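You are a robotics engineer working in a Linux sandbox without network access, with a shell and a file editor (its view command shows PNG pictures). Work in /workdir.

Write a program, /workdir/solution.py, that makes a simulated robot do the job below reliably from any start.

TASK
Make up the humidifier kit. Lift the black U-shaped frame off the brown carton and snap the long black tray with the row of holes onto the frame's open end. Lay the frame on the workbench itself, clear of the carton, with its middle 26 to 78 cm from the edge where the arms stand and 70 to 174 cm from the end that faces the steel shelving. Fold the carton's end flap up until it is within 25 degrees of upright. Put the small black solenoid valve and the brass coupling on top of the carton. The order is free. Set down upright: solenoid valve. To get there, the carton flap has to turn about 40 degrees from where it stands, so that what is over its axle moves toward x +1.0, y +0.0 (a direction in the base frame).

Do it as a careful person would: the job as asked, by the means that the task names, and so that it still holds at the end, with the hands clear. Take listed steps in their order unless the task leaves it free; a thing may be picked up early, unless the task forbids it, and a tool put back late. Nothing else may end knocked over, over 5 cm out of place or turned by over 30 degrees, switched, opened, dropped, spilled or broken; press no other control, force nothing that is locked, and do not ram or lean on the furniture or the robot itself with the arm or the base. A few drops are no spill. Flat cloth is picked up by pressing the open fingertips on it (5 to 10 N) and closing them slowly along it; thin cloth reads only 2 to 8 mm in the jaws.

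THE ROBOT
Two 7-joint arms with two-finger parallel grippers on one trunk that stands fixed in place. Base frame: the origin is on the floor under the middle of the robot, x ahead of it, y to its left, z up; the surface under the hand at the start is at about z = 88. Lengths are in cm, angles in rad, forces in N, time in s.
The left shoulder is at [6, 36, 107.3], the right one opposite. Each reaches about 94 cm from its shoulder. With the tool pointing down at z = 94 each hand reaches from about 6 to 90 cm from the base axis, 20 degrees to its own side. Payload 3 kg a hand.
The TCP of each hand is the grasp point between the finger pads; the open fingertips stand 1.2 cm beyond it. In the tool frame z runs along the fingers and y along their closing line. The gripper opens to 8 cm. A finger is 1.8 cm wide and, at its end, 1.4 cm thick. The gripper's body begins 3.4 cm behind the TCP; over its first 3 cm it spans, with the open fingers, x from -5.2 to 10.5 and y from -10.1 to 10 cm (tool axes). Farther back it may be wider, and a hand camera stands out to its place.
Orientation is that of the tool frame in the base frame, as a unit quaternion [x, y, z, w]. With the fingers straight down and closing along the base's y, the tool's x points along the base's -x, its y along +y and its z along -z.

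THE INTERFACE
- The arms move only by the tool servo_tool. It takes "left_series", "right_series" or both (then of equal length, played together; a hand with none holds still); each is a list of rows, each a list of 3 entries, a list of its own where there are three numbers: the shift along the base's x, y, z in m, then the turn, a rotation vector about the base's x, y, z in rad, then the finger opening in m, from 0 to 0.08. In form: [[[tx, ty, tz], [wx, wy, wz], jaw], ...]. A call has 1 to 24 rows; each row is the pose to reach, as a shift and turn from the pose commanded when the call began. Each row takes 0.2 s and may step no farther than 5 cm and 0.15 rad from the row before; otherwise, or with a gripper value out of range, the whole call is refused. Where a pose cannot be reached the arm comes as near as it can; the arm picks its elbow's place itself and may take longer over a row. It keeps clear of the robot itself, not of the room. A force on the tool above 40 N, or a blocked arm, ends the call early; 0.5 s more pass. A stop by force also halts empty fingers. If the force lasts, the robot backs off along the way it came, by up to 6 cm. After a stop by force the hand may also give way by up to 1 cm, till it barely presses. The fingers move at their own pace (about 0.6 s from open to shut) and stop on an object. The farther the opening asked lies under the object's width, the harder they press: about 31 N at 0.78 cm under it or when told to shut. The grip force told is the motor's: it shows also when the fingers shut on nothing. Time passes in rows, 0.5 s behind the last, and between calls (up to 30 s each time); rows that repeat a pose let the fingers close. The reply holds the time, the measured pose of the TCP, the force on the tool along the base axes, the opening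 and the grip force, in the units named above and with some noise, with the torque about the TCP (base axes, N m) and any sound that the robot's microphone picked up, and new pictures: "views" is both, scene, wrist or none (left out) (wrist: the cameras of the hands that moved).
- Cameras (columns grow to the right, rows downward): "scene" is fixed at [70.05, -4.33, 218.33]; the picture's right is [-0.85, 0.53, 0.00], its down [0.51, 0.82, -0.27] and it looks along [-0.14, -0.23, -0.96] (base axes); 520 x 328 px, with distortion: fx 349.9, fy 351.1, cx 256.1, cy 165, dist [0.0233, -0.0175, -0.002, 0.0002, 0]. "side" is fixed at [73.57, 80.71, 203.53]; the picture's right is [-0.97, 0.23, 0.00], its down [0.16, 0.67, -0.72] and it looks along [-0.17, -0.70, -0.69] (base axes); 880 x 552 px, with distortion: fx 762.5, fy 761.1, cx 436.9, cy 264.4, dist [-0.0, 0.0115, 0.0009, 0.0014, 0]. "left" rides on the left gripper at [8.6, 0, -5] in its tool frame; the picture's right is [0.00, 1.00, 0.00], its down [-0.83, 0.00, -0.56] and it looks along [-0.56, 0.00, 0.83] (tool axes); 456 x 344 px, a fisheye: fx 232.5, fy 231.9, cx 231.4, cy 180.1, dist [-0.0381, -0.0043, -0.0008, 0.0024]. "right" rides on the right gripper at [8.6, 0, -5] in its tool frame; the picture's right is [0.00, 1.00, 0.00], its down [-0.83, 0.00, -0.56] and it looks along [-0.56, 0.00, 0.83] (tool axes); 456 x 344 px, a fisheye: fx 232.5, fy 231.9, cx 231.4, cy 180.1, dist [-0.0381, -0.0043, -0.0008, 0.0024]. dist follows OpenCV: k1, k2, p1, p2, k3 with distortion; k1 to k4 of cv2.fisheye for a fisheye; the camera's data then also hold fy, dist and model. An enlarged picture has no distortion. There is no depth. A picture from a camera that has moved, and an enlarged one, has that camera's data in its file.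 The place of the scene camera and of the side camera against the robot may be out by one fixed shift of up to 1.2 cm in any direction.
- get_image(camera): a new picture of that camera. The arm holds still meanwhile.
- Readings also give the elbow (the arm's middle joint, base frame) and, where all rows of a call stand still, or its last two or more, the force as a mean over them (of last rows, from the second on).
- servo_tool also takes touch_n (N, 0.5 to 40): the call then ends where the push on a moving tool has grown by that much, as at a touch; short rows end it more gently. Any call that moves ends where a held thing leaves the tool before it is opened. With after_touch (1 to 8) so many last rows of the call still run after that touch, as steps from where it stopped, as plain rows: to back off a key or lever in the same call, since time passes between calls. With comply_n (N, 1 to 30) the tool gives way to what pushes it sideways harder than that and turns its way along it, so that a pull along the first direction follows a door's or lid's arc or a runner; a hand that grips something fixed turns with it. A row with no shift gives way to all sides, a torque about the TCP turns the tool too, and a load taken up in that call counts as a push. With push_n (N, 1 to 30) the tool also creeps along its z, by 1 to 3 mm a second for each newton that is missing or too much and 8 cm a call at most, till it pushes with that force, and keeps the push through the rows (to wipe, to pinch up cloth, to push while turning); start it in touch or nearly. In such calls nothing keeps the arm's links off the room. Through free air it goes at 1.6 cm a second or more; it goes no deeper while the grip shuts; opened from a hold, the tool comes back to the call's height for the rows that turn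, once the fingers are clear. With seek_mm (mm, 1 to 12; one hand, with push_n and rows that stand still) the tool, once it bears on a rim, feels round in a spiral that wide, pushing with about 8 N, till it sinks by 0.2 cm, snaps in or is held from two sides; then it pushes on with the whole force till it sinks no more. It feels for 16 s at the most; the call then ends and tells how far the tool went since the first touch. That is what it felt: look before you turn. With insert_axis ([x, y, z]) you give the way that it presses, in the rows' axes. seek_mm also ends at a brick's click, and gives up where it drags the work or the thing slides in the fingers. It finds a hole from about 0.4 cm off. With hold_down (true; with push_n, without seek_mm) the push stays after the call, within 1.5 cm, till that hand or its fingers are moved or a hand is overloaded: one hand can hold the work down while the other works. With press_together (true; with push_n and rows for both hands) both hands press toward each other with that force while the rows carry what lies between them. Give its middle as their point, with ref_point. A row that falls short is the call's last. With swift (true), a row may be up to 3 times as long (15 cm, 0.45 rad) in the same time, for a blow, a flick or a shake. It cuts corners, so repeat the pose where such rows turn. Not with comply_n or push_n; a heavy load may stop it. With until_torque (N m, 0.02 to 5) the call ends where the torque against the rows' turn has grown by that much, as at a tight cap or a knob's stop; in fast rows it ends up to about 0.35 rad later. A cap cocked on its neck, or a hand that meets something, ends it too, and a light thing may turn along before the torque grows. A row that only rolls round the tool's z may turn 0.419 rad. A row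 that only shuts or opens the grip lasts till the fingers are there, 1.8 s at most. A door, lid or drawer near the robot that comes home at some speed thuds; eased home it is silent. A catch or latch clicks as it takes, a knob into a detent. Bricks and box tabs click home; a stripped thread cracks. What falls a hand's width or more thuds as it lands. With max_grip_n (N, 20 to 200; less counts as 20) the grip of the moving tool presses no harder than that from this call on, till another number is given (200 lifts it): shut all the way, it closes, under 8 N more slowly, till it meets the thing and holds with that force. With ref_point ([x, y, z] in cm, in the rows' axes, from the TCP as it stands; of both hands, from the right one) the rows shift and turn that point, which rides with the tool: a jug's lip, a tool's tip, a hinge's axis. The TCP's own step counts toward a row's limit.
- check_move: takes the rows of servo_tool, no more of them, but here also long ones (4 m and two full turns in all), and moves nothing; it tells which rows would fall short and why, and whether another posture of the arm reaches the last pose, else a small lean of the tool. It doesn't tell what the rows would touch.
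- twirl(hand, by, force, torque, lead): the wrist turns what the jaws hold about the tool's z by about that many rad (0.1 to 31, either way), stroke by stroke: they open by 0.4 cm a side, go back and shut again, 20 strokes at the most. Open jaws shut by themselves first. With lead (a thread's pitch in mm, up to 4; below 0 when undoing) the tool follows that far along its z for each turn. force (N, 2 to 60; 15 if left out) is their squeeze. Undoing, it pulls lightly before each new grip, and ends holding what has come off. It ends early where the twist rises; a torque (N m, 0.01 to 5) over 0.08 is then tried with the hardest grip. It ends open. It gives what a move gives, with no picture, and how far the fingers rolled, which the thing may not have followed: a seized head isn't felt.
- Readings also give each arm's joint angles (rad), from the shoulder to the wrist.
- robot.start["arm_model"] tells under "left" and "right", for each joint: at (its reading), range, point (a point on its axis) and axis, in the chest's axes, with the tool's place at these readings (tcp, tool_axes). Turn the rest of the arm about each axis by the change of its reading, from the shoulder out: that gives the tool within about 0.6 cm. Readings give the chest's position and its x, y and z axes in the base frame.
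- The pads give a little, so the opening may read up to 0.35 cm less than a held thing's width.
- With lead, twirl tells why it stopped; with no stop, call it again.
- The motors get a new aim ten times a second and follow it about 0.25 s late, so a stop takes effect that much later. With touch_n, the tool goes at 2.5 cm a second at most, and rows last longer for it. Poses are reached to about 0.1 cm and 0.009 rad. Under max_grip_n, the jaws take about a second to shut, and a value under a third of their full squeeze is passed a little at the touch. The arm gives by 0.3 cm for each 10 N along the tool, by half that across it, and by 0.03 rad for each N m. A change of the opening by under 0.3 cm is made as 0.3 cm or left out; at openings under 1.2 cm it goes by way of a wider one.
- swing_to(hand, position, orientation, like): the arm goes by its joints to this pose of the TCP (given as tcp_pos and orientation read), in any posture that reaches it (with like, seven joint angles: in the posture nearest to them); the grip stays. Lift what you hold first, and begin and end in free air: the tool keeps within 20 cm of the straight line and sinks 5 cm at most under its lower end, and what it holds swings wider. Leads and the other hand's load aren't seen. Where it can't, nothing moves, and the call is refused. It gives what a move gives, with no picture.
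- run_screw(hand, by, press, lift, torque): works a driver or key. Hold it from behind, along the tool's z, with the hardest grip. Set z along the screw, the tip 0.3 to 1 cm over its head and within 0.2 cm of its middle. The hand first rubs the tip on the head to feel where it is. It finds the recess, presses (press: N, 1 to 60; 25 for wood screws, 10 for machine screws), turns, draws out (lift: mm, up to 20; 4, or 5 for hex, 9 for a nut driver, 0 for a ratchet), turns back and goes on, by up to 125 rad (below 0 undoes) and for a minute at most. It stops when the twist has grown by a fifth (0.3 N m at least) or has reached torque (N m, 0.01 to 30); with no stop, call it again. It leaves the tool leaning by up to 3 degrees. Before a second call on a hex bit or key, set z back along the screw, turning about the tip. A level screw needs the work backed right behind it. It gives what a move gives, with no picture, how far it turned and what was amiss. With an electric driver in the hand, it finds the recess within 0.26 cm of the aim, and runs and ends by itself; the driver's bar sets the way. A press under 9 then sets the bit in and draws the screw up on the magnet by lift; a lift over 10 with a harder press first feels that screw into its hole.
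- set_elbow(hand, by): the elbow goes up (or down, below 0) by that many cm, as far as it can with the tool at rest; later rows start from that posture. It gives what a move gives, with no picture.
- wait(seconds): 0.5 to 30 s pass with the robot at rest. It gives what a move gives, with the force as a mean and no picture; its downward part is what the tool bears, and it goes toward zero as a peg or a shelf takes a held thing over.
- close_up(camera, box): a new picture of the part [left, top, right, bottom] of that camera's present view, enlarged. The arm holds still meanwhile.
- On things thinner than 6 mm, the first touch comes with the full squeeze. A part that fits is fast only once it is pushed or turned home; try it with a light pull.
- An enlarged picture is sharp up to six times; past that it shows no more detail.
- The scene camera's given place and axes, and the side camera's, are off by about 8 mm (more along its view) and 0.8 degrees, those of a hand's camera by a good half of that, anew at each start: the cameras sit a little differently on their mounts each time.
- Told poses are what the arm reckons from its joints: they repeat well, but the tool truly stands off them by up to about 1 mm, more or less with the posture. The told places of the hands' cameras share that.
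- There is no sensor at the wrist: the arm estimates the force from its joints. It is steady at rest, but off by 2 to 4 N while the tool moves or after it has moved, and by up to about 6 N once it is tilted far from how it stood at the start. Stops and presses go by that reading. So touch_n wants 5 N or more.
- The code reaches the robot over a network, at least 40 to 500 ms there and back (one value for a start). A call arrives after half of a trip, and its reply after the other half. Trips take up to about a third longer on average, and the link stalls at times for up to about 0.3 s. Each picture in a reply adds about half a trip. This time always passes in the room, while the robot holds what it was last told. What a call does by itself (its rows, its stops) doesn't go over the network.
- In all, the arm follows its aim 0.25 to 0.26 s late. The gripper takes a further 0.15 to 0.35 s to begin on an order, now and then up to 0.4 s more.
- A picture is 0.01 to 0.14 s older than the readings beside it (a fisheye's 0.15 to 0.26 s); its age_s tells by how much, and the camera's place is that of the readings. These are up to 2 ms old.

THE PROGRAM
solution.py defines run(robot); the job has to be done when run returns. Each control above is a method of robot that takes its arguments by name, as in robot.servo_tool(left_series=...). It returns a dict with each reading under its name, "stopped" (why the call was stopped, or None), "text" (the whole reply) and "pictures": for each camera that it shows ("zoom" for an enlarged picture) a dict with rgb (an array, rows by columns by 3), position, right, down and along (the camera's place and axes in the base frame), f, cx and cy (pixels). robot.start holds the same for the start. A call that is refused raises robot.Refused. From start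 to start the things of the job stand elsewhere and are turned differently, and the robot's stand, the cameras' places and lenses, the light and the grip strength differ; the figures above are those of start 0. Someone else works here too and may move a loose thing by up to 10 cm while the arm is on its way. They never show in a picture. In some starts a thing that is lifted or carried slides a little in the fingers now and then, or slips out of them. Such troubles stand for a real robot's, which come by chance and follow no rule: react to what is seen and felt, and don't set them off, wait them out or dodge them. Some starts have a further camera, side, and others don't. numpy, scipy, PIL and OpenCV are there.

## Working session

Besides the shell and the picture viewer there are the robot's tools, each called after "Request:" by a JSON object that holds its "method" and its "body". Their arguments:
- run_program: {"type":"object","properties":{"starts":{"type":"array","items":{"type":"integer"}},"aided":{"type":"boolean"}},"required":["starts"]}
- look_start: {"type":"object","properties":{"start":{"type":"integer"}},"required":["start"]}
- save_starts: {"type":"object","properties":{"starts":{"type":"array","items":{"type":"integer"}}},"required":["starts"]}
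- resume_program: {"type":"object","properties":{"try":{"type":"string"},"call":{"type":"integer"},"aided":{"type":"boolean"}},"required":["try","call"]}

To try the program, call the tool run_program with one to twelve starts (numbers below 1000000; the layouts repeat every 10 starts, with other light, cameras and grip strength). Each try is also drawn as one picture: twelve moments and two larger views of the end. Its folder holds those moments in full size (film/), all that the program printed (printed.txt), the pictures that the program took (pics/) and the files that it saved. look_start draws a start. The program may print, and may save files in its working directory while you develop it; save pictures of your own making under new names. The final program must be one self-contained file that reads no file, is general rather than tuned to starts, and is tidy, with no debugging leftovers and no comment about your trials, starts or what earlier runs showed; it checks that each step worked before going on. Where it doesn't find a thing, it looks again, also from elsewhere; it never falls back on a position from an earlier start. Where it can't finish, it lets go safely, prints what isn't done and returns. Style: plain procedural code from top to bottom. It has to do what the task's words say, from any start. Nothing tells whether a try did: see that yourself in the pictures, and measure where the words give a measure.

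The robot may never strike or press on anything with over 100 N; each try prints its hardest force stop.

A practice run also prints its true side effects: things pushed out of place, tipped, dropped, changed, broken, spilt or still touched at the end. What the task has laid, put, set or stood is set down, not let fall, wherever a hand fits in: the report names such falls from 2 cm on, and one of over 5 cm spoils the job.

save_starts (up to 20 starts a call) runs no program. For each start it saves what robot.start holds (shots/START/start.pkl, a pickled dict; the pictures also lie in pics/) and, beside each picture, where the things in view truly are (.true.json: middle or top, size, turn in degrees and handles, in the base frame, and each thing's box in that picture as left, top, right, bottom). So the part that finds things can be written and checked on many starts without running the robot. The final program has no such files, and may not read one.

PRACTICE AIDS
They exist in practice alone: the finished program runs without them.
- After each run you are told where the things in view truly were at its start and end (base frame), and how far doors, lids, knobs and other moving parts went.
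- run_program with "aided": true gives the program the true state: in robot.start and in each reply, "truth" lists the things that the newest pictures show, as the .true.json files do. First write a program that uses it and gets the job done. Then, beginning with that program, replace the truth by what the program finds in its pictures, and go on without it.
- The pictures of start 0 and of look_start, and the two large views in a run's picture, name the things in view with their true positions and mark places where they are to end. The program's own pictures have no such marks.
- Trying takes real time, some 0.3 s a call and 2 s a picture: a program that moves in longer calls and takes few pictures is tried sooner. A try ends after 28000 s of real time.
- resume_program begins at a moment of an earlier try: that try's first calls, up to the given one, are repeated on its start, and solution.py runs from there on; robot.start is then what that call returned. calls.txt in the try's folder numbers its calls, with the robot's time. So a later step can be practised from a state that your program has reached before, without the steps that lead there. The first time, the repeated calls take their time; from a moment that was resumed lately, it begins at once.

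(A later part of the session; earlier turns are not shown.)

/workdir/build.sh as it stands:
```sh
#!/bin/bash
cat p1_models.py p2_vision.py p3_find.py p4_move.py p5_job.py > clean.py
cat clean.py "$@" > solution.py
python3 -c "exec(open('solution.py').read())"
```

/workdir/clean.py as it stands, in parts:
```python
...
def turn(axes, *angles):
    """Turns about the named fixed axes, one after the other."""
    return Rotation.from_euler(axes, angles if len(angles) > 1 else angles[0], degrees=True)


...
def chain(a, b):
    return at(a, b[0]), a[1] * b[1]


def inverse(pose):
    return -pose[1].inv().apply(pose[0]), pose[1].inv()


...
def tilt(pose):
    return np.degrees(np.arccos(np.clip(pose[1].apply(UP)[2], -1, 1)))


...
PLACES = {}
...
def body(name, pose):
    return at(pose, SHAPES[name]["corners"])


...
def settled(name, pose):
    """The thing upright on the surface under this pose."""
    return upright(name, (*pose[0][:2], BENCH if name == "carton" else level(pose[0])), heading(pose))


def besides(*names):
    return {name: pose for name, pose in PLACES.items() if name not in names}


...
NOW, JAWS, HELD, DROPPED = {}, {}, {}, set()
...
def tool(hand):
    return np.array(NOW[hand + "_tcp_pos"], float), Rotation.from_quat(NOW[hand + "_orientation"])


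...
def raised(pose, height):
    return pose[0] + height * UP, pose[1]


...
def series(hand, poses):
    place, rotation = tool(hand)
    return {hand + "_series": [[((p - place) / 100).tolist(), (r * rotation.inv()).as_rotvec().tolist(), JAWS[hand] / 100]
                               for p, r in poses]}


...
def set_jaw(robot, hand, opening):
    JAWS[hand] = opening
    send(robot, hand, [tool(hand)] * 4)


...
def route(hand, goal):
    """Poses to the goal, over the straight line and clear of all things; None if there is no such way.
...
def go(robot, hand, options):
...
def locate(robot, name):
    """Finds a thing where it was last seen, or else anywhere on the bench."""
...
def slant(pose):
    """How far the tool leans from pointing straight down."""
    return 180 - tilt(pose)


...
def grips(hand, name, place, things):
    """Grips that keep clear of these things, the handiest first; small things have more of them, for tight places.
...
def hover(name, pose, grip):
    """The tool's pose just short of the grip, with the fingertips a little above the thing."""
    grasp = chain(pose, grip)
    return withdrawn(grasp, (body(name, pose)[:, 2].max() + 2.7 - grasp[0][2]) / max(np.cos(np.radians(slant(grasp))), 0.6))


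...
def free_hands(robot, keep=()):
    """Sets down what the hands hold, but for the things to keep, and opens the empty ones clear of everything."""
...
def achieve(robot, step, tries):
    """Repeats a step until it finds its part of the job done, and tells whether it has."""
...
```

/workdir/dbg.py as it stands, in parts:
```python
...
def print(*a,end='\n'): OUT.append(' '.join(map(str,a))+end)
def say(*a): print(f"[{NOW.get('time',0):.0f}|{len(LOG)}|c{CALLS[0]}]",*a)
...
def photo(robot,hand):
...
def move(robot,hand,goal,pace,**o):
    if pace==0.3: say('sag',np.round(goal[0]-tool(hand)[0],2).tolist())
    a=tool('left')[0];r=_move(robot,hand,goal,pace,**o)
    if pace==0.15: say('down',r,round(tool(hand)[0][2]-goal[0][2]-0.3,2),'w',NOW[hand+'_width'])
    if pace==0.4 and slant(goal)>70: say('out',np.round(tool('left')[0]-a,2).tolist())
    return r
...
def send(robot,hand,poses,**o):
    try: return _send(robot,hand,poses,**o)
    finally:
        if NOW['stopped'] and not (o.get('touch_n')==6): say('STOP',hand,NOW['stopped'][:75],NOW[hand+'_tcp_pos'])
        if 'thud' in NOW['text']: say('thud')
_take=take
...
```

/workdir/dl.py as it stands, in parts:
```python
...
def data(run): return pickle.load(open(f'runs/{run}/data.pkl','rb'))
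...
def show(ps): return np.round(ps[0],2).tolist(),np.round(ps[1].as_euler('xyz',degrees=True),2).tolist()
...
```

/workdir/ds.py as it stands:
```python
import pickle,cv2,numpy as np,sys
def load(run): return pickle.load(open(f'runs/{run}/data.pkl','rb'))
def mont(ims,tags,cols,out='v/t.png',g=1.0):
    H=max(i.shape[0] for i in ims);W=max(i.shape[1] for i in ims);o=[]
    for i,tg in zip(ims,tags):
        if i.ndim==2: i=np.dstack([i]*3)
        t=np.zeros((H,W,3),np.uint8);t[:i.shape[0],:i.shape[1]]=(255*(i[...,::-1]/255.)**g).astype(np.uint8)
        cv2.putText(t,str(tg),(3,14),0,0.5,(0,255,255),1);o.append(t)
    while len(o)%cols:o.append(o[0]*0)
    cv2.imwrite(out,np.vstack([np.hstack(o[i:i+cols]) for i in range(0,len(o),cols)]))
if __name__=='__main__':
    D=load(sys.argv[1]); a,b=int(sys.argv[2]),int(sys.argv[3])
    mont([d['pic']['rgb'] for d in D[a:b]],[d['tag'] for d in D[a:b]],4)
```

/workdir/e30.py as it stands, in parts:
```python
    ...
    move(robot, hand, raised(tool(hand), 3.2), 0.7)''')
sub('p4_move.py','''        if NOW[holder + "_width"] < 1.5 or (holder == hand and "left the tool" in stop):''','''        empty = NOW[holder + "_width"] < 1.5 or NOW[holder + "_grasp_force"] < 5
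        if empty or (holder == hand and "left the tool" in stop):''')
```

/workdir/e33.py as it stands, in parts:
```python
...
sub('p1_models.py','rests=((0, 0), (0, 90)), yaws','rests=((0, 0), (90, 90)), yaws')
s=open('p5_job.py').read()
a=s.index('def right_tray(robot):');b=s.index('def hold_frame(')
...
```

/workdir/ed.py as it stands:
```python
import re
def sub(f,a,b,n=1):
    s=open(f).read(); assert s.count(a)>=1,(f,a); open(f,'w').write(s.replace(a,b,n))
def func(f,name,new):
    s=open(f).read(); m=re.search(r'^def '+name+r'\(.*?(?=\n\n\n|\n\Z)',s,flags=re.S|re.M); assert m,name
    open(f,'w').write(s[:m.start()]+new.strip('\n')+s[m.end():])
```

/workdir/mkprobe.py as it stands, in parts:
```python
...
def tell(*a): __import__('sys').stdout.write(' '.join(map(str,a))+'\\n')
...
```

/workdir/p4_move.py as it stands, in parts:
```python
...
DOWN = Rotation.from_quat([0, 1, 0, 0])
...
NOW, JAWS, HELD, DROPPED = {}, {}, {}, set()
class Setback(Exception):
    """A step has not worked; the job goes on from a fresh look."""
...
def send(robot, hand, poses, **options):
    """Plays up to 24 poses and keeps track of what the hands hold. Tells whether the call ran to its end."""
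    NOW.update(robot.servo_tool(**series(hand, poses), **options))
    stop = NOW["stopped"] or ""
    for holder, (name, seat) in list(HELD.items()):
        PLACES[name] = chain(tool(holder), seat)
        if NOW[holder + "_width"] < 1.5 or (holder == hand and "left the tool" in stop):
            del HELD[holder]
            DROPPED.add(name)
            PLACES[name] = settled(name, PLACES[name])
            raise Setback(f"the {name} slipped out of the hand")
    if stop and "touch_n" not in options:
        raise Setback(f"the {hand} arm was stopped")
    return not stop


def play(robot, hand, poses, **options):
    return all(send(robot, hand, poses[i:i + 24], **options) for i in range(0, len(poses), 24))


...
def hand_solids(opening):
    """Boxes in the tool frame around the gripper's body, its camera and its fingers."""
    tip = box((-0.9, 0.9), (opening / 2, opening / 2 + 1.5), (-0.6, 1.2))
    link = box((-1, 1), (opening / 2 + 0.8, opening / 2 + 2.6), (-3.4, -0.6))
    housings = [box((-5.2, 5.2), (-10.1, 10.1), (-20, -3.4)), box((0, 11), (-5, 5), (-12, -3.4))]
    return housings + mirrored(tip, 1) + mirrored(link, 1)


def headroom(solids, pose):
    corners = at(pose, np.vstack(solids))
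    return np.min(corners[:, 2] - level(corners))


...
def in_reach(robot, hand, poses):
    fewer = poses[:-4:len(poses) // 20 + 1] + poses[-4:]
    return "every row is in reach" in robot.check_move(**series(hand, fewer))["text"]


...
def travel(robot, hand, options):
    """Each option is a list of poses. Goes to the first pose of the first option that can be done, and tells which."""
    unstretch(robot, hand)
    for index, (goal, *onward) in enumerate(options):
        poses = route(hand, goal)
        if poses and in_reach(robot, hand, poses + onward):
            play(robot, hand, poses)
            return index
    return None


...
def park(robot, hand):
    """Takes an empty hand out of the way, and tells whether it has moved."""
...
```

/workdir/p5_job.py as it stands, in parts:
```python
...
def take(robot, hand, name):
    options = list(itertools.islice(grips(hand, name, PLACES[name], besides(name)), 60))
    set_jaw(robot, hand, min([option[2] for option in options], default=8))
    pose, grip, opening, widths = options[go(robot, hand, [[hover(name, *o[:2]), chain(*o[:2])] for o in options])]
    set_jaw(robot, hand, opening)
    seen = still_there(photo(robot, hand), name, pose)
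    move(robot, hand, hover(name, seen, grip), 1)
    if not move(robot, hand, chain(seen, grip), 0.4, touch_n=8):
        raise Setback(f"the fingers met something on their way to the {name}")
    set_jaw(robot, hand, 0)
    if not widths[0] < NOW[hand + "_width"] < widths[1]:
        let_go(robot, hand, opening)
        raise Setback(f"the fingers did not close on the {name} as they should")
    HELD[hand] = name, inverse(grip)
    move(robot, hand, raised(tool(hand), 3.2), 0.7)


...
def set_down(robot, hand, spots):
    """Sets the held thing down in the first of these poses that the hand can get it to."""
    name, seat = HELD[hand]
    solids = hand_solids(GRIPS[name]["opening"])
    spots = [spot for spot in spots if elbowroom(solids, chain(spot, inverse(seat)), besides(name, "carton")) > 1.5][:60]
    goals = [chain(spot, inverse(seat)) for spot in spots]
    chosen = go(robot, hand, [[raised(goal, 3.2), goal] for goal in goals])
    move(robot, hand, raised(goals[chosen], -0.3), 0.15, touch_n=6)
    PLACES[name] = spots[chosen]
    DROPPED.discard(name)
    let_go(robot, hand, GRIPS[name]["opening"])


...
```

```bash
cd /workdir && cat p1_models.py p3_find.py
```

```text
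"""Make up the humidifier kit with two arms and their hand cameras.

Lengths are in cm, angles in degrees, forces in N. A pose is (position, rotation) in the base frame.
"""
import itertools
from operator import itemgetter

import cv2
import numpy as np
from scipy.spatial import ConvexHull
from scipy.spatial.transform import Rotation

BENCH = 88.0
UP = np.array([0.0, 0.0, 1.0])
LENS_PLACE = np.array([8.6, 0.0, -5.0])
LENS_AXIS = np.array([-0.5625, 0.0, 0.8268])
NOTHING, PLAIN, BROWN, GREY, BLACK, HOLE, BRASS = range(7)
MAP_OF_TONE = np.array([0, 0, 2, 0, 0, 0, 1])
CARTON_SIZE = np.array([34.6, 26.4, 5.0])
FLAP_AXLE, FLAP_HEIGHT = np.array([-17.4, 0.0, -4.9]), 4.55
SMALL = "valve", "coupling"
HOLE_PITCH = 3.775
TRAY_SEAT = np.array([0.0, -17.5, 0.0]), Rotation.from_euler("x", 90, degrees=True)


# ---------------------------------------------------------------- geometry

def unit(v):
    return v / (np.linalg.norm(v, axis=-1, keepdims=True) + 1e-12)


def turn(axes, *angles):
    """Turns about the named fixed axes, one after the other."""
    return Rotation.from_euler(axes, angles if len(angles) > 1 else angles[0], degrees=True)


def at(pose, points):
    return pose[0] + pose[1].apply(points)


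def chain(a, b):
    return at(a, b[0]), a[1] * b[1]


def inverse(pose):
    return -pose[1].inv().apply(pose[0]), pose[1].inv()


def heading(pose):
    x = pose[1].apply([1, 0, 0])
    return np.degrees(np.arctan2(x[1], x[0]))


def tilt(pose):
    return np.degrees(np.arccos(np.clip(pose[1].apply(UP)[2], -1, 1)))


# ---------------------------------------------------------------- shapes of the things

def box(xs, ys, zs):
    return np.array(list(itertools.product(xs, ys, zs)), float)


def rod(axis, ends, radius, sides, middle=(0, 0, 0)):
    """Corners of a regular prism along the x or z axis."""
    a = np.arange(sides) * 2 * np.pi / sides
    rings = [np.c_[np.full(sides, end), radius * np.cos(a), radius * np.sin(a)] for end in ends]
    return np.roll(np.vstack(rings), axis, axis=1) + middle


def mirrored(corners, axis):
    return [corners, corners * np.where(np.arange(3) == axis, -1, 1)]


def shape(parts, gap=0.5, rests=((0, 0),), yaws=range(0, 180, 5)):
    """A thing made of convex parts, each given as (corners, tone).

    gap spaces the marks on its edges, rests are its stable turns about z and x, yaws the headings that a search tries.
    """
    planes, marks = [], []
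    for corners, _ in parts:
        hull = ConvexHull(corners)
        faces = hull.equations
        planes.append(np.resize(np.unique(faces.round(5) + 0.0, axis=0), (10, 4)))
        for i, k in itertools.product(range(len(faces)), range(3)):
            j = hull.neighbors[i, k]
            a, b = corners[np.delete(hull.simplices[i], k)]
            length = np.linalg.norm(b - a)
            if j > i and faces[i, :3] @ faces[j, :3] < 0.9999 and length > 0.7 * gap:
                count = int(min(round(length / gap), 24))
                marks += [[a + s * (b - a), (b - a) / length, faces[i, :3], faces[j, :3]]
                          for s in (np.arange(count) + 0.5) / count]
    return dict(corners=np.vstack([corners for corners, _ in parts]), tones=np.array([tone for _, tone in parts]),
                planes=np.array(planes), marks=np.array(marks), rests=[turn("zx", *rest) for rest in rests], yaws=yaws)


def toned(tone, *parts):
    return [(corners, tone) for corners in parts]


def frame_parts():
    """Origin in the middle, the open end toward -y."""
    web = np.vstack([box((13.12, 13.22), (-19.8, 17.9), (-2.72, 2.72)), box((13.56,), (-19.8, 17.9), (0,))])
    rail = np.vstack([box((12.22,), (-19.4, 17.9), (2.52, 2.66)), box((13.43,), (-19.4, 17.9), (2.6, 2.8))])
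    rails = [r for half in mirrored(rail, 2) for r in mirrored(half, 0)]
    end = np.vstack([box((-13.2, 13.2), (15.63, 17.9), (-2.38, 2.38)), box((0,), (18.76,), (-2.38, 2.38))])
    return toned(BLACK, *mirrored(web, 0), *rails, end, box((-0.9, 0.9), (18, 19.8), (-0.8, 0.8)))


def tray_parts():
    """Origin in the middle, long along x, the flanged open side up."""
    sides = mirrored(box((-12.75, 12.75), (2.05, 2.25), (0.1, 2.4)), 1)
    ends = mirrored(box((12.61, 12.75), (-2.05, 2.05), (0.1, 2.4)), 0)
    flanges = mirrored(box((-11.38, 11.38), (2.25, 3.53), (2.2, 2.4)), 1)
    tabs = mirrored(box((12.75, 13.22), (-1.65, 1.65), (2.2, 2.4)), 0)
    skirts = mirrored(box((-12.05, 12.05), (2.2, 2.39), (-2.5, -0.7)), 1)
    floor = box((-12.75, 12.75), (-2.25, 2.25), (-0.7, 0.1))
    holes = [rod(2, (0.1, 0.55), 0.87, 8, (HOLE_PITCH * (i - 2.5), 0, 0)) for i in range(6)]
    return toned(BLACK, *sides, *ends, *flanges, *tabs, *skirts, floor) + toned(HOLE, *holes)


def kit_parts():
    return frame_parts() + [(at(TRAY_SEAT, corners), min(tone, BLACK)) for corners, tone in tray_parts()]


def valve_parts():
    """Origin under the middle of the foot, the ports along x."""
    nuts = mirrored(rod(0, (2.27, 3.35), 0.72, 6, (0, 0, 1.2)), 0)
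    pipe, cap = rod(0, (-2.27, 2.27), 0.45, 6, (0, 0, 1.2)), rod(2, (5.3, 5.9), 0.62, 6)
    body, coil = box((-1.5, 1.5), (-0.95, 0.95), (0, 2.2)), box((-1.53, 1.53), (-1.5, 1.5), (2.3, 5.3))
    return toned(BRASS, *nuts, pipe, cap, body) + toned(BLACK, coil)


def coupling_parts():
    """Origin in the middle, long along x."""
    return toned(BRASS, *mirrored(rod(0, (1.0, 2.55), 1.5, 6), 0), rod(0, (-1, 1), 1.05, 8))


def carton_parts():
    """Origin in the middle of the top, the flap toward -x."""
    printed, body = box((-16.7, 16.7), (-12.53, 12.18), (0, 0.02)), box((-17.3, 17.3), (-13.2, 13.2), (-5, 0))
    return [(printed, BROWN), (body, PLAIN)]


def finger_parts(jaw=8.0):
    """In the tool frame: the pale backs and links of the fingers, and their dark pads."""
    back = box((-0.9, 0.9), (0.93, 1.43), (-0.6, 0.95))
    link = np.vstack([box((-0.9, 0.9), (0.8, 1.57), (-0.6,)), box((-0.9, 0.9), (1.51, 2.53), (-2,))])
    pad = box((-0.9, 0.9), (0.05, 0.93), (-0.6, 0.95))
    return [(corners, tone) for part, tone in ((back, BROWN), (link, BROWN), (pad, PLAIN))
            for corners in mirrored(part + (0, jaw / 2, 0), 1)]


def knuckles(jaw):
    return mirrored(box((-1.0, 1.0), (jaw / 2 + 0.7, jaw / 2 + 2.6), (-3.4, -2)), 1)


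SHAPES = {
    "fingers": shape(finger_parts(), gap=0.2),
    "frame": shape(frame_parts(), yaws=range(0, 360, 4)),
    "tray": shape(tray_parts(), rests=((0, 0), (0, 76), (0, -76), (0, 180))),
    "kit": shape(kit_parts(), rests=((0, -1.1),), yaws=range(0, 360, 4)),
    "valve": shape(valve_parts(), gap=0.3, yaws=range(0, 360, 15),
                   rests=((0, 0), (0, 70), (0, 90), (50, 102), (-50, 102), (90, 117), (0, 138), (0, 180))),
    "coupling": shape(coupling_parts(), gap=0.3, rests=((0, 0), (90, 90)), yaws=range(0, 180, 15)),
    "carton": shape(carton_parts(), yaws=range(-88, 90, 4)),
}


# ---------------------------------------------------------------- recognising the things

PLACES = {}
FLAT = np.array([1.5, 1.5, 0.01, 0.02, 0.02, 6.0])
LOOSE = np.array([1.5, 1.5, 1.0, 6.0, 6.0, 6.0])
SURE = 0.5


def on_carton(points, margin=0.0):
    local = at(inverse(PLACES["carton"]), points)
    return np.all(np.abs(local[..., :2]) < CARTON_SIZE[:2] / 2 - margin, axis=-1)


def level(points):
    """The height of the surface under the points."""
    return BENCH + (CARTON_SIZE[2] * on_carton(points) if "carton" in PLACES else 0)


def body(name, pose):
    return at(pose, SHAPES[name]["corners"])


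def upright(name, place, yaw):
    return chain((np.asarray(place, float), turn("z", yaw)), resting(SHAPES[name], SHAPES[name]["rests"][0]))


def settled(name, pose):
    """The thing upright on the surface under this pose."""
    return upright(name, (*pose[0][:2], BENCH if name == "carton" else level(pose[0])), heading(pose))


def besides(*names):
    return {name: pose for name, pose in PLACES.items() if name not in names}


def judged(pictures, name, guess, slack):
    """The fitted pose, led by how well the two pictures that bear it out best do so."""
    pose = fit(pictures, SHAPES[name], guess, besides(name), slack)
    views = [agreement(picture, SHAPES[name], pose, besides(name)) for picture in pictures]
    return np.mean(sorted(share * min(1, seen / 0.6) for share, seen in views)[-2:]), pose


def polished(pictures, name, guess, slack, pivot=None):
    """The best of the fits that begin at the guess and at poses around it, turned about the pivot."""
    best = judged(pictures, name, guess, slack)
    for step in np.vstack([np.diag(slack), -np.diag(slack)])[np.tile(slack > 0.4, 2)]:
        (place, rotation), twist = best[1], Rotation.from_rotvec(step[3:], degrees=True)
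        middle = place if pivot is None else pivot
        moved = middle + twist.apply(place - middle) + step[:3], twist * rotation
        trial = judged(pictures, name, moved, slack)
        if trial[0] > best[0] + 0.01:
            best = trial
    return best


def search(pictures, name, radius):
    """The best fits, unlike each other, of a thing that rests within this radius of the pictures' aims."""
    found, leaders = [], []
    for picture, height in itertools.product(pictures, (BENCH, BENCH + CARTON_SIZE[2])):
        for guess in guesses(picture, name, height, picture["aim"], radius):
            if name in ("frame", "kit") or height == (BENCH if name == "carton" else level(guess[0])):
                found.append(judged(pictures, name, guess, FLAT))
    for _, pose in sorted(found, key=itemgetter(0), reverse=True):
        if all(np.abs(body(name, pose) - body(name, leader)).max() > 1 for leader in leaders):
            leaders.append(pose)
    flips = (0, 180) if name in ("frame", "kit") else (0,)
    return [polished(pictures, name, (place, turn("z", flip) * rotation), FLAT)
            for place, rotation in leaders[:3] for flip in flips]


def recognise(pictures, name, radius):
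    """Notes a thing's place if the pictures show it, where it was or elsewhere, and tells whether they do."""
    if not pictures:
        return False
    share, pose = judged(pictures, name, settled(name, PLACES[name]), FLAT) if name in PLACES else (0, None)
    if share < 0.72 or tilt(pose) > 10:
        share, pose = max([(share, pose)] + search(pictures, name, radius), key=itemgetter(0))
        if share > 0 and name != "carton":
            leaning = polished(pictures, name, pose, LOOSE)
            if leaning[0] > share + 0.1:
                share, pose = leaning
    if share > SURE:
        PLACES[name] = pose
    return share > SURE


def tray_seated(pictures, frame):
    return any(agreement(picture, SHAPES["tray"], chain(frame, TRAY_SEAT), {"frame": frame})[0] > 0.35 for picture in pictures)


def straight_edge(pictures, xs, ys, axis):
    """Where the clearest straight edge at the bench's height crosses this axis."""
    steps = []
    for picture in pictures:
        colours = np.log(cv2.GaussianBlur(picture["rgb"].astype(np.float32), (0, 0), 0.8) + 10)
        colours[np.isnan(picture["maps"][..., 0])] = np.nan
        strip = np.moveaxis(sample(colours, pixels(picture, lens(picture), plane_grid(xs, ys, BENCH))), axis, 0)
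        steps.append(np.nan_to_num(np.abs(strip[4:] - strip[:-4]).max(2)))
    return (xs, ys)[axis][2 + np.percentile(np.max(steps, axis=0), 25, axis=1).argmax()]


def flap_angle(picture):
    """The flap's angle from upright, read off its upper fold: the outermost edge with brown card on its inner side."""
    angles = np.arange(-5, 70, 0.5)
    folds = FLAP_AXLE + turn("y", -angles).apply(FLAP_HEIGHT * UP)
    lines = folds[:, None] + box((0,), range(-9, 10), (0,))
    inner, outer = (at(PLACES["carton"], (lines + (s, 0, 0)).reshape(-1, 3)).reshape(lines.shape) for s in (0.15, -0.15))
    brown = [sample(picture["maps"], pixels(picture, lens(picture), side))[..., 2] for side in (inner, outer)]
    drop = np.nan_to_num(brown[0] - brown[1]).mean(1)
    peaks = (drop[1:-1] >= drop[:-2]) & (drop[1:-1] > drop[2:]) & (drop[1:-1] > 0.2)
    return angles[1:-1][peaks].max() if peaks.any() else np.inf
```

```bash
cd /workdir && sed -n 245,262p runs/034_start52/calls.txt; cat runs/034_start52/printed.txt | cut -c1-200 | head -30; ls runs/034_start52/film; python3 - <<'E'
exec(open('clean.py').read())
import pickle
D=pickle.load(open('runs/034_start52/data.pkl','rb'));d=D['log'][12]
PLACES.update(d['places'])
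from dl import show
print(PLACES.keys(),show(PLACES['valve']))
os=[o for o in grips('right','valve',PLACES['valve'],besides('valve')) if o[2]>6 and o[3][1]<4 and 35<slant(o[1])<55][:8]
for o in os: print(show(chain(*o[:2])),show(hover('valve',*o[:2])),o[2:])
E
```

```text
245 414.6 s check_move
246 417.6 s servo_tool
247 418.6 s servo_tool
248 420.8 s servo_tool
249 420.9 s check_move
250 421.0 s check_move
251 421.1 s check_move
252 426.5 s servo_tool
253 428.2 s servo_tool
254 429.2 s servo_tool
255 431.4 s servo_tool
256 432.2 s servo_tool
257 434.9 s servo_tool
258 435.0 s check_move
259 440.0 s servo_tool
260 441.0 s servo_tool
261 441.2 s check_move
262 445.8 s servo_tool
([59.2, -37.7, 89.7], 70) -> True ([53.3, 3.5, 95.9], 0) 70
Setback('the valve slipped out of the hand') -> True ([53.4, 3.4, 95.9], 0) 70
Setback('the valve slipped out of the hand') -> True ([53.4, 3.5, 95.9], 0) 72
Setback('the valve slipped out of the hand') -> True ([53.4, 3.6, 95.9], 0) 68
Setback('the valve slipped out of the hand') -> True ([53.3, 3.5, 95.9], 0) 68
Setback('the valve slipped out of the hand') -> True ([53.4, 3.4, 95.9], 0) 69
Setback('the valve slipped out of the hand') -> True ([53.4, 3.5, 95.9], 0) 71
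Setback('the valve slipped out of the hand') -> True ([53.4, 3.6, 95.9], 0) 69
Setback('the valve slipped out of the hand') -> True ([53.4, 3.5, 95.9], 0) 67
00_289s.png
01_334s.png
02_399s.png
03_450s.png
04_502s.png
05_592s.png
06_671s.png
07_778s.png
08_881s.png
09_990s.png
10_1088s.png
11_1183s.png
dict_keys(['carton', 'coupling', 'valve', 'kit']) ([53.05, 3.27, 93.0], [0.0, -0.0, 120.2])
([53.05, 3.27, 97.3], [180.0, -40.0, -149.8]) ([56.17, 5.09, 101.6], [180.0, -40.0, -149.8]) (7, (2.8, 3.6))
([53.05, 3.27, 97.3], [180.0, -50.0, -149.8]) ([57.48, 5.85, 101.6], [180.0, -50.0, -149.8]) (7, (2.8, 3.6))
([53.05, 3.27, 97.3], [-180.0, -40.0, 30.2]) ([49.93, 1.46, 101.6], [-180.0, -40.0, 30.2]) (7, (2.8, 3.6))
([53.05, 3.27, 97.3], [-180.0, -50.0, 30.2]) ([48.62, 0.7, 101.6], [-180.0, -50.0, 30.2]) (7, (2.8, 3.6))
```

```bash
cd /workdir && cat > e15.py <<'E'
def probe(robot):
    achieve(robot,put_valve,8)
    free_hands(robot);locate(robot,'valve');os=[o for o in grips('right','valve',PLACES['valve'],besides('valve')) if o[2]>6 and o[3][1]<4 and 35<slant(o[1])<55][:8]
    def st(w): tell(w,NOW['time'],show(tool('right')),NOW['right_width'],NOW['right_grasp_force'],NOW['stopped'],NOW['text'][:NOW['text'].find('time')][:200])
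    set_jaw(robot,'right',7);i=go(robot,'right',[[hover('valve',*o[:2]),chain(*o[:2])] for o in os]);o=os[i]
    tell(i,show(chain(*o[:2])),show(hover('valve',*o[:2])));st('hover')
    move(robot,'right',chain(*o[:2]),.5);st('in');set_jaw(robot,'right',0);st('shut');photo(robot,'right')
    move(robot,'right',raised(tool('right'),3.2),.7);st('up');photo(robot,'right')
E
python3 mkprobe.py 029_start52 31 e15.py
```

```text
(no output)
```

Request:
{"method": "resume_program", "body": {"try": "029_start52", "call": 178, "aided": true}}

```text
start 52: the program ran to its end; ended at 391 s after 58 calls; force stops 0; side effects: none; picture: runs/035_start52/film.png
truly, at the start (base frame, cm): new pad frame middle [48.0, -4.8, 95.8], turned 180.0 degrees; grey workbench top [77.0, -35.0, 88.0], turned -90.0 degrees; carton flap middle [26.1, -2.0, 89.7], turned to 45.0 degrees (shut 0.0, open 170.0); brass coupling middle [36.0, -64.9, 89.4], turned -34.0 degrees; water panel carton middle [45.1, -2.0, 90.5], turned 0.0 degrees; solenoid valve middle [54.9, -47.7, 90.9], turned -19.0 degrees; clean distribution tray middle [50.0, -35.0, 90.5], turned 0.0 degrees
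truly, at the end (base frame, cm): new pad frame middle [80.3, -0.1, 91.2], turned -180.0 degrees; grey workbench top [77.0, -35.0, 88.0], turned -90.0 degrees; carton flap middle [27.4, -1.9, 90.3], turned to 18.5 degrees (shut 0.0, open 170.0); brass coupling middle [36.0, -64.9, 89.4], turned -34.0 degrees; water panel carton middle [45.6, -2.0, 90.5], turned 0.0 degrees; solenoid valve middle [53.5, 3.5, 95.9], turned -60.0 degrees; tuck tongue middle [27.5, -1.9, 92.7], turned to 0.3 degrees (shut 0.0, open 95.0); clean distribution tray middle [80.4, -17.7, 91.6], turned 0.0 degrees; ink pad middle [60.4, 48.5, 88.6], turned -90.0 degrees; rubber stamp middle [64.0, 60.0, 91.9], turned -86.0 degrees; cleaning cloth middle [40.5, 70.4, 88.3], its own corners [[26.1, 83.5, 88.3], [27.5, 56.7, 88.6], [54.7, 57.8, 88.1], [54.0, 84.4, 88.3]], 96% lying open; ink pad lid middle [67.8, 48.5, 88.2], turned to 180.0 degrees (shut 0.0, open 180.0)
truly, parts that move: carton flap turns from 0 (shut) to 170 (open) degrees: 45 at the start, 18.5 to 45 on the way, 18.5 at the end; ink pad lid turns from 0 (shut) to 180 (open) degrees: 180 at the start, 180 to 180 on the way, 180 at the end; tuck tongue turns from 0 (shut) to 95 (open) degrees: 0.3 at the start, 0.3 to 0.3 on the way, 0.3 at the end
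2 [53.21, 3.35, 97.3] [-180.0, -40.0, 30.2] [50.1, 1.53, 101.6] [-180.0, -40.0, 30.2]
hover 384.1 [50.53, 1.74, 101.95] [178.6, -41.0, 38.9] 7.0 0.1 None 
in 385.5 [51.16, 2.11, 100.64] [178.5, -40.9, 37.0] 7.0 0.1 None 
shut 387.7 [51.17, 2.16, 100.63] [178.6, -40.9, 36.6] 0.0 38.7 None 
up 389.6 [51.17, 2.14, 100.81] [178.5, -40.8, 36.6] 0.0 38.7 None
```

```bash
cd /workdir && cat > e15.py <<'E'
def probe(robot):
    achieve(robot,put_valve,8)
    free_hands(robot);locate(robot,'valve');os=[o for o in grips('right','valve',PLACES['valve'],besides('valve')) if o[2]>6 and o[3][1]<4 and 35<slant(o[1])<55][:8]
    def st(w): tell(w,NOW['time'],show(tool('right')),NOW['right_joint angles'],[l[:400] for l in NOW['text'].split('\n') if not l.startswith(('left_','right_','chest','time','truth'))][:4])
    set_jaw(robot,'right',7);st('start')
    o=os[2];poses=route('right',hover('valve',*o[:2]));poses2=poses+[chain(*o[:2])]
    fewer = poses2[:-4:len(poses2) // 20 + 1] + poses2[-4:]
    tell(len(poses),robot.check_move(**series('right', fewer))["text"][:600])
    for i in range(0,len(poses),24): send(robot,'right',poses[i:i+24]);st('leg')
    tell(robot.check_move(**series('right', [chain(*o[:2])]))["text"][:600])
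    move(robot,'right',chain(*o[:2]),.5);st('in')
    tell([j['range'] for j in robot.start['arm_model']['right']['joints']] if 'arm_model' in robot.start else list(robot.start))
E
python3 mkprobe.py 029_start52 31 e15.py; python3 - <<'E'
import pickle
d=pickle.load(open('/workdir/shots/0/start.pkl','rb'));print(d['arm_model']['right'])
E
```

```text
{'at': [0.0014, -0.44558, 0.05498, 2.18533, 0.02251, 1.40185, 0.048], 'range': [[-2.86234, 2.86234], [-1.72788, 1.72788], [-2.86234, 2.86234], [0.10472, 3.03687], [-2.86234, 2.86234], [-0.57596, 3.12414], [-3.64774, 2.07694]], 'point': [[6.0, -36.0, 0.0], [6.0, -36.0, 0.0], [-7.62, -36.02, 28.51], [-0.19, -35.56, 32.06], [39.0, -33.51, 33.72], [39.0, -33.51, 33.72], [47.79, -33.11, 23.02]], 'axis': [[0.0, 0.0, 1.0], [-0.0014, 1.0, 0.0], [-0.431, -0.0006, 0.9023], [-0.051, 0.9984, -0.0237], [0.9846, 0.0463, -0.1686], [-0.0473, 0.9989, -0.0015], [-0.0004, -0.0015, -1.0]], 'slides': [False, False, False, False, False, False, False], 'tcp': [47.78, -33.13, 13.02], 'tool_axes': [[-1.0, 0.0008, 0.0004], [0.0008, 1.0, -0.0015], [-0.0004, -0.0015, -1.0]]}
```

Request:
{"method": "resume_program", "body": {"try": "029_start52", "call": 178}}

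```text
start 52: the program crashed; ended at 530 s after 129 calls; force stops 0; side effects: none; picture: runs/036_start52/film.png
truly, at the start (base frame, cm): new pad frame middle [48.0, -4.8, 95.8], turned 180.0 degrees; grey workbench top [77.0, -35.0, 88.0], turned -90.0 degrees; carton flap middle [26.1, -2.0, 89.7], turned to 45.0 degrees (shut 0.0, open 170.0); brass coupling middle [36.0, -64.9, 89.4], turned -34.0 degrees; water panel carton middle [45.1, -2.0, 90.5], turned 0.0 degrees; solenoid valve middle [54.9, -47.7, 90.9], turned -19.0 degrees; clean distribution tray middle [50.0, -35.0, 90.5], turned 0.0 degrees
truly, at the end (base frame, cm): new pad frame middle [80.3, -0.1, 91.2], turned -180.0 degrees; grey workbench top [77.0, -35.0, 88.0], turned -90.0 degrees; carton flap middle [27.4, -1.9, 90.3], turned to 18.5 degrees (shut 0.0, open 170.0); brass coupling middle [36.0, -64.9, 89.4], turned -34.0 degrees; water panel carton middle [45.6, -1.9, 90.5], turned 0.0 degrees; solenoid valve middle [53.3, 3.4, 95.9], turned -60.0 degrees; tuck tongue middle [27.5, -1.9, 92.7], turned to 0.3 degrees (shut 0.0, open 95.0); clean distribution tray middle [80.4, -17.7, 91.6], turned 0.0 degrees; ink pad middle [60.4, 48.5, 88.6], turned -90.0 degrees; rubber stamp middle [64.0, 60.0, 91.9], turned -86.0 degrees; cleaning cloth middle [40.5, 70.4, 88.3], its own corners [[26.1, 83.5, 88.3], [27.5, 56.7, 88.6], [54.7, 57.8, 88.1], [54.0, 84.4, 88.3]], 96% lying open; ink pad lid middle [67.8, 48.5, 88.2], turned to 180.0 degrees (shut 0.0, open 180.0)
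truly, parts that move: carton flap turns from 0 (shut) to 170 (open) degrees: 45 at the start, 18.5 to 45 on the way, 18.5 at the end; ink pad lid turns from 0 (shut) to 180 (open) degrees: 180 at the start, 180 to 180 on the way, 180 at the end; tuck tongue turns from 0 (shut) to 95 (open) degrees: 0.3 at the start, 0.3 to 0.3 on the way, 0.3 at the end; power switch turns from 0 (shut) to 70 (open) degrees: 0 at the start, 0 to 0 on the way, 0 at the end
start 518.7 [57.64, 7.14, 105.21] [-179.8, -21.9, -140.2] [0.354, 0.848, 0.661, 0.929, -0.414, 1.869, 0.187] ["right joints allow a turn about the tool's z of: [1.92, -4.014]"]
31 every row is in reach
leg 524.2 [51.48, 2.63, 102.48] [169.1, -34.9, 76.3] [0.035, 0.059, 0.723, 2.346, 0.717, 0.178, 1.941] ["right joints allow a turn about the tool's z of: [0.175, -6.283]"]
leg 528.9 [50.3, 1.61, 101.84] [177.7, -39.6, 40.5] [2.271, 0.674, -1.522, 2.327, 1.562, 0.433, 2.073] ['right hand out of reach, approached as far as the arm can: row 6 (row 6: joint 7 at its end (1 is at the shoulder); short by 0.4 cm and 0.157 rad)', "right joints allow a turn about the tool's z of: [0.0, -6.283]"]
right hand would fall short: row 1 (row 1: joint 7 at its end (1 is at the shoulder); short by 5.1 cm and 0.14 rad; another posture of the arm reaches the last pose)
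in 530.0 [50.53, 1.79, 101.54] [177.9, -40.2, 39.8] [2.243, 0.613, -1.475, 2.316, 1.559, 0.365, 2.059] ['right hand out of reach, approached as far as the arm can: row 2 (row 2: joint 7 at its end (1 is at the shoulder); short by 0.5 cm and 0.017 rad)', "right joints allow a turn about the tool's z of: [0.0, -6.283]"]
Setback: the valve slipped out of the hand.
Setback: the valve slipped out of the hand.
Traceback (most recent call last):
  File "solution.py", line 1283, in run
    try: _run(Counted(robot))
         ~~~~^^^^^^^^^^^^^^^^
  File "solution.py", line 1302, in _run
    restore(robot);probe(robot)
                   ~~~~~^^^^^^^
  File "solution.py", line 1315, in probe
    tell([j['range'] for j in robot.start['arm_model']['right']['joints']] if 'arm_model' in robot.start else list(robot.start))
                              ~~~~~~~~~~~~~~~~~~~~~~~~~~~~~~~~~^^^^^^^^^^
KeyError: 'joints'
```

```bash
cd /workdir && python3 - <<'E'
from ed import *
sub('p4_move.py','''    """Plays up to 24 poses and keeps track of what the hands hold. Tells whether the call ran to its end."""''','''    """Plays up to 24 poses and keeps track of what the hands hold. Tells whether the hand got to the last one."""''')
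sub('p4_move.py','''    return not stop
''','''    return not stop and "out of reach" not in NOW["text"]
''')
sub('p4_move.py','''        if poses and in_reach(robot, hand, poses + onward):
            play(robot, hand, poses)
            return index
''','''        if poses and in_reach(robot, hand, poses + onward) and play(robot, hand, poses):
            if not onward or in_reach(robot, hand, onward):
                return index
''')
sub('p5_job.py','''    move(robot, hand, raised(goals[chosen], -0.3), 0.15, touch_n=6)
''','''    if not move(robot, hand, raised(goals[chosen], -0.3), 0.15, touch_n=6) and not NOW["stopped"]:
        raise Setback(f"the {name} could not be lowered all the way")
''')
sub('p5_job.py','''the fingers met something on their way to the {name}''','''the fingers did not get around the {name}''')
sub('dbg.py','''        if 'thud' in''','''        if 'out of reach' in NOW['text']: say('SHORT',hand,NOW['text'][NOW['text'].find('out of reach'):][:170].split('\\n')[0])
        if 'thud' in''')
E
cat > e14.py <<'E'
def truth(robot):
    send(robot,'right',[tool('right')]*2,views='both');t=NOW['truth'];t={o['name']:o for o in (t['things'] if isinstance(t,dict) else t)}.get('solenoid valve')
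    return t and (t['centre'],t['tilt'])
def probe(robot):
  rng=np.random.default_rng(SEED)
  for k in range(9):
    try:
        free_hands(robot);locate(robot,'valve');os=[o for o in grips('right','valve',PLACES['valve'],besides('valve')) if o[2]>6 and o[3][1]<4 and 35<slant(o[1])<55][:8]
        if not os: tell('stuck');break
        set_jaw(robot,'right',7);o=os[go(robot,'right',[[hover('valve',*o[:2]),chain(*o[:2])] for o in os])]
        move(robot,'right',chain(*o[:2]),.5);set_jaw(robot,'right',0);HELD['right']='valve',inverse(o[1]);move(robot,'right',raised(tool('right'),3.2),.7)
        gs=[]
        while len(gs)<10:
            r=turn('xyz',rng.uniform(-35,35),rng.uniform(-60,60),rng.uniform(-80,80))*DOWN;g=(np.array([rng.uniform(45,72),rng.uniform(-50,-26),100]),r)
            g=raised(g,rng.uniform(2,4)-headroom(hand_solids(7)+[body('valve',HELD['right'][1])],g))
            if tilt(chain(g,HELD['right'][1]))>90: gs.append([g])
        go(robot,'right',gs);HELD.clear();set_jaw(robot,'right',8);PLACES['valve']=settled('valve',tool('right'));DROPPED.add('valve')
        move(robot,'right',raised(tool('right'),8),3);park(robot,'right');a=truth(robot)
    except Exception as e: a=repr(e)
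    say('=== dropped',a);t=NOW['time']
    tell(a,'->',achieve(robot,put_valve,8),truth(robot),round(NOW['time']-t))
SEED=2
E
python3 mkprobe.py 029_start52 31 e14.py
```

```text
(no output)
```

Request:
{"method": "resume_program", "body": {"try": "029_start52", "call": 178, "aided": true}}

```text
start 52: the program ran to its end; ended at 757 s after 273 calls; force stops 0; side effects: solenoid tipped; solenoid was dropped, not set down; solenoid valve was let fall 6 cm into its place; picture: runs/037_start52/film.png
truly, at the start (base frame, cm): new pad frame middle [48.0, -4.8, 95.8], turned 180.0 degrees; grey workbench top [77.0, -35.0, 88.0], turned -90.0 degrees; carton flap middle [26.1, -2.0, 89.7], turned to 45.0 degrees (shut 0.0, open 170.0); brass coupling middle [36.0, -64.9, 89.4], turned -34.0 degrees; water panel carton middle [45.1, -2.0, 90.5], turned 0.0 degrees; solenoid valve middle [54.9, -47.7, 90.9], turned -19.0 degrees; clean distribution tray middle [50.0, -35.0, 90.5], turned 0.0 degrees
truly, at the end (base frame, cm): new pad frame middle [80.3, -0.1, 91.2], turned -180.0 degrees; grey workbench top [77.0, -35.0, 88.0], turned -90.0 degrees; carton flap middle [27.4, -1.9, 90.3], turned to 18.5 degrees (shut 0.0, open 170.0); brass coupling middle [36.0, -64.9, 89.4], turned -34.0 degrees; water panel carton middle [45.6, -2.0, 90.5], turned 0.0 degrees; solenoid valve middle [59.2, -22.1, 90.0], turned 26.0 degrees; clean distribution tray middle [80.4, -17.7, 91.6], turned 0.0 degrees; ink pad middle [60.4, 48.5, 88.6], turned -90.0 degrees; tuck tongue middle [27.5, -1.9, 92.7], turned to 0.3 degrees (shut 0.0, open 95.0); rubber stamp middle [64.0, 60.0, 91.9], turned -86.0 degrees; cleaning cloth middle [40.5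, 70.4, 88.3], its own corners [[26.1, 83.5, 88.3], [27.5, 56.7, 88.6], [54.7, 57.8, 88.1], [54.0, 84.4, 88.3]], 96% lying open; ink pad lid middle [67.8, 48.5, 88.2], turned to 180.0 degrees (shut 0.0, open 180.0)
truly, parts that move: carton flap turns from 0 (shut) to 170 (open) degrees: 45 at the start, 18.5 to 45 on the way, 18.5 at the end; ink pad lid turns from 0 (shut) to 180 (open) degrees: 180 at the start, 180 to 180 on the way, 180 at the end; tuck tongue turns from 0 (shut) to 95 (open) degrees: 0.3 at the start, 0.3 to 0.3 on the way, 0.3 at the end; power switch turns from 0 (shut) to 70 (open) degrees: 0 at the start, 0 to 0 on the way, 0 at the end
([64.0, -37.8, 90.5], 117) -> True ([53.1, 3.8, 95.9], 0) 115
([59.2, -22.1, 90.0], 90) -> False ([59.2, -22.1, 90.0], 90) 252
stuck
Setback: the right hand has no free way.
Setback: the right hand has no free way.
Setback: the right hand has no free way.
Setback: the right hand has no free way.
Setback: the right hand has no free way.
Setback: the right hand has no free way.
Setback: the right hand has no free way.
Setback: the right hand has no free way.
```

```bash
cd /workdir && cut -c1-230 runs/037_start52/log.txt | head -40
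```

```text
[309|3|c14] rec valve 13 True 0.84 [54.82, -48.12, 88.0] [0.0, -0.0, 160.3] err[-0.08, -0.42, 0.05] y-19.0 t0 0s
[330|3|c24] thud
[336|3|c28] === dropped ([64.0, -37.8, 90.5], 117)
[350|6|c40] rec valve 13 True [0.76, 0.31, 0.3, 0.76] [66.48, -38.8, 91.81] [180.0, -63.0, 166.8] err[-0.08, -0.4, -0.03] y167.0 t117 6s
[370|6|c47] topple valve True
[389|9|c60] rec valve 13 True [0.79, 0.62, 0.51, 0.81] [66.06, -44.65, 89.5] [90.0, 0.0, -122.4] err[0.07, -0.07, -0.5] y-123.0 t90 7s
[403|10|c66] hover valve 0.69 [0.03, -0.08, 0.0]  err[0.12, -0.12, -0.5] y-123.0 t90
[410|10|c70] took valve w 3.19 g 50.1 slant 20 lean 70
[425|10|c79] down False -0.1 w 3.19
[428|10|c81] SHORT right out of reach, approached as far as the arm can: row 3 (row 3: the arm is stretched; short by 1.0 cm and 0.0 rad)
[428|10|c81] set valve [53.11, 3.32, 93.0] [0.0, 0.0, 0.0]
[449|13|c95] rec valve 13 True 0.89 [53.17, 3.42, 93.0] [-0.0, 0.0, -0.1] err[0.07, -0.38, 0.05] y0.0 t0 0s
[465|16|c108] rec valve 13 True 0.87 [53.17, 3.43, 93.0] [-0.0, 0.0, 0.4] err[0.07, -0.37, 0.05] y0.0 t0 0s
[485|16|c118] thud
[491|16|c122] === dropped ([59.2, -22.1, 90.0], 90)
[506|19|c134] rec valve 13 False [0.27, 0.25, 0.24, 0.34]  8s
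[534|23|c156] rec valve 34 True [0.87, 0.74, 0.7, 0.88] [57.9, -19.29, 89.5] [90.0, -0.0, 26.6] err[0.03, 0.17, -0.5] y26.0 t90 14s
[564|26|c168] rec valve 13 True [0.77, 0.6, 0.48, 0.83] [57.94, -19.46, 89.51] [90.0, 0.0, 26.6] err[0.06, 0.0, -0.49] y26.0 t90 8s
Setback: the right hand has no free way.
[587|29|c181] rec valve 13 True [0.77, 0.59, 0.46, 0.85] [57.91, -19.49, 89.5] [90.0, 0.0, 26.9] err[0.04, -0.02, -0.5] y26.0 t90 8s
Setback: the right hand has no free way.
[611|32|c194] rec valve 13 True [0.78, 0.61, 0.45, 0.86] [57.91, -19.49, 89.5] [90.0, 0.0, 26.8] err[0.04, -0.02, -0.5] y26.0 t90 8s
Setback: the right hand has no free way.
[635|35|c207] rec valve 13 True [0.8, 0.62, 0.5, 0.86] [57.92, -19.49, 89.5] [90.0, 0.0, 26.8] err[0.05, -0.02, -0.5] y26.0 t90 8s
Setback: the right hand has no free way.
[659|38|c220] rec valve 13 True [0.77, 0.61, 0.48, 0.86] [57.91, -19.5, 89.5] [90.0, 0.0, 26.8] err[0.04, -0.03, -0.5] y26.0 t90 8s
Setback: the right hand has no free way.
[683|41|c233] rec valve 13 True [0.78, 0.59, 0.5, 0.86] [57.89, -19.5, 89.5] [90.0, 0.0, 27.2] err[0.04, -0.02, -0.5] y26.0 t90 9s
Setback: the right hand has no free way.
[707|44|c246] rec valve 13 True [0.78, 0.59, 0.51, 0.86] [57.95, -19.47, 89.5] [90.0, 0.0, 26.5] err[0.06, -0.01, -0.5] y26.0 t90 9s
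Setback: the right hand has no free way.
[732|47|c259] rec valve 13 True [0.79, 0.62, 0.45, 0.86] [57.9, -19.49, 89.5] [90.0, 0.0, 27.0] err[0.04, -0.02, -0.5] y26.0 t90 9s
Setback: the right hand has no free way.
[757|50|c273] rec valve 13 True [0.78, 0.6, 0.48, 0.85] [57.91, -19.5, 89.5] [90.0, 0.0, 27.0] err[0.05, -0.03, -0.5] y26.0 t90 9s
[757|50|c273] real 533
```

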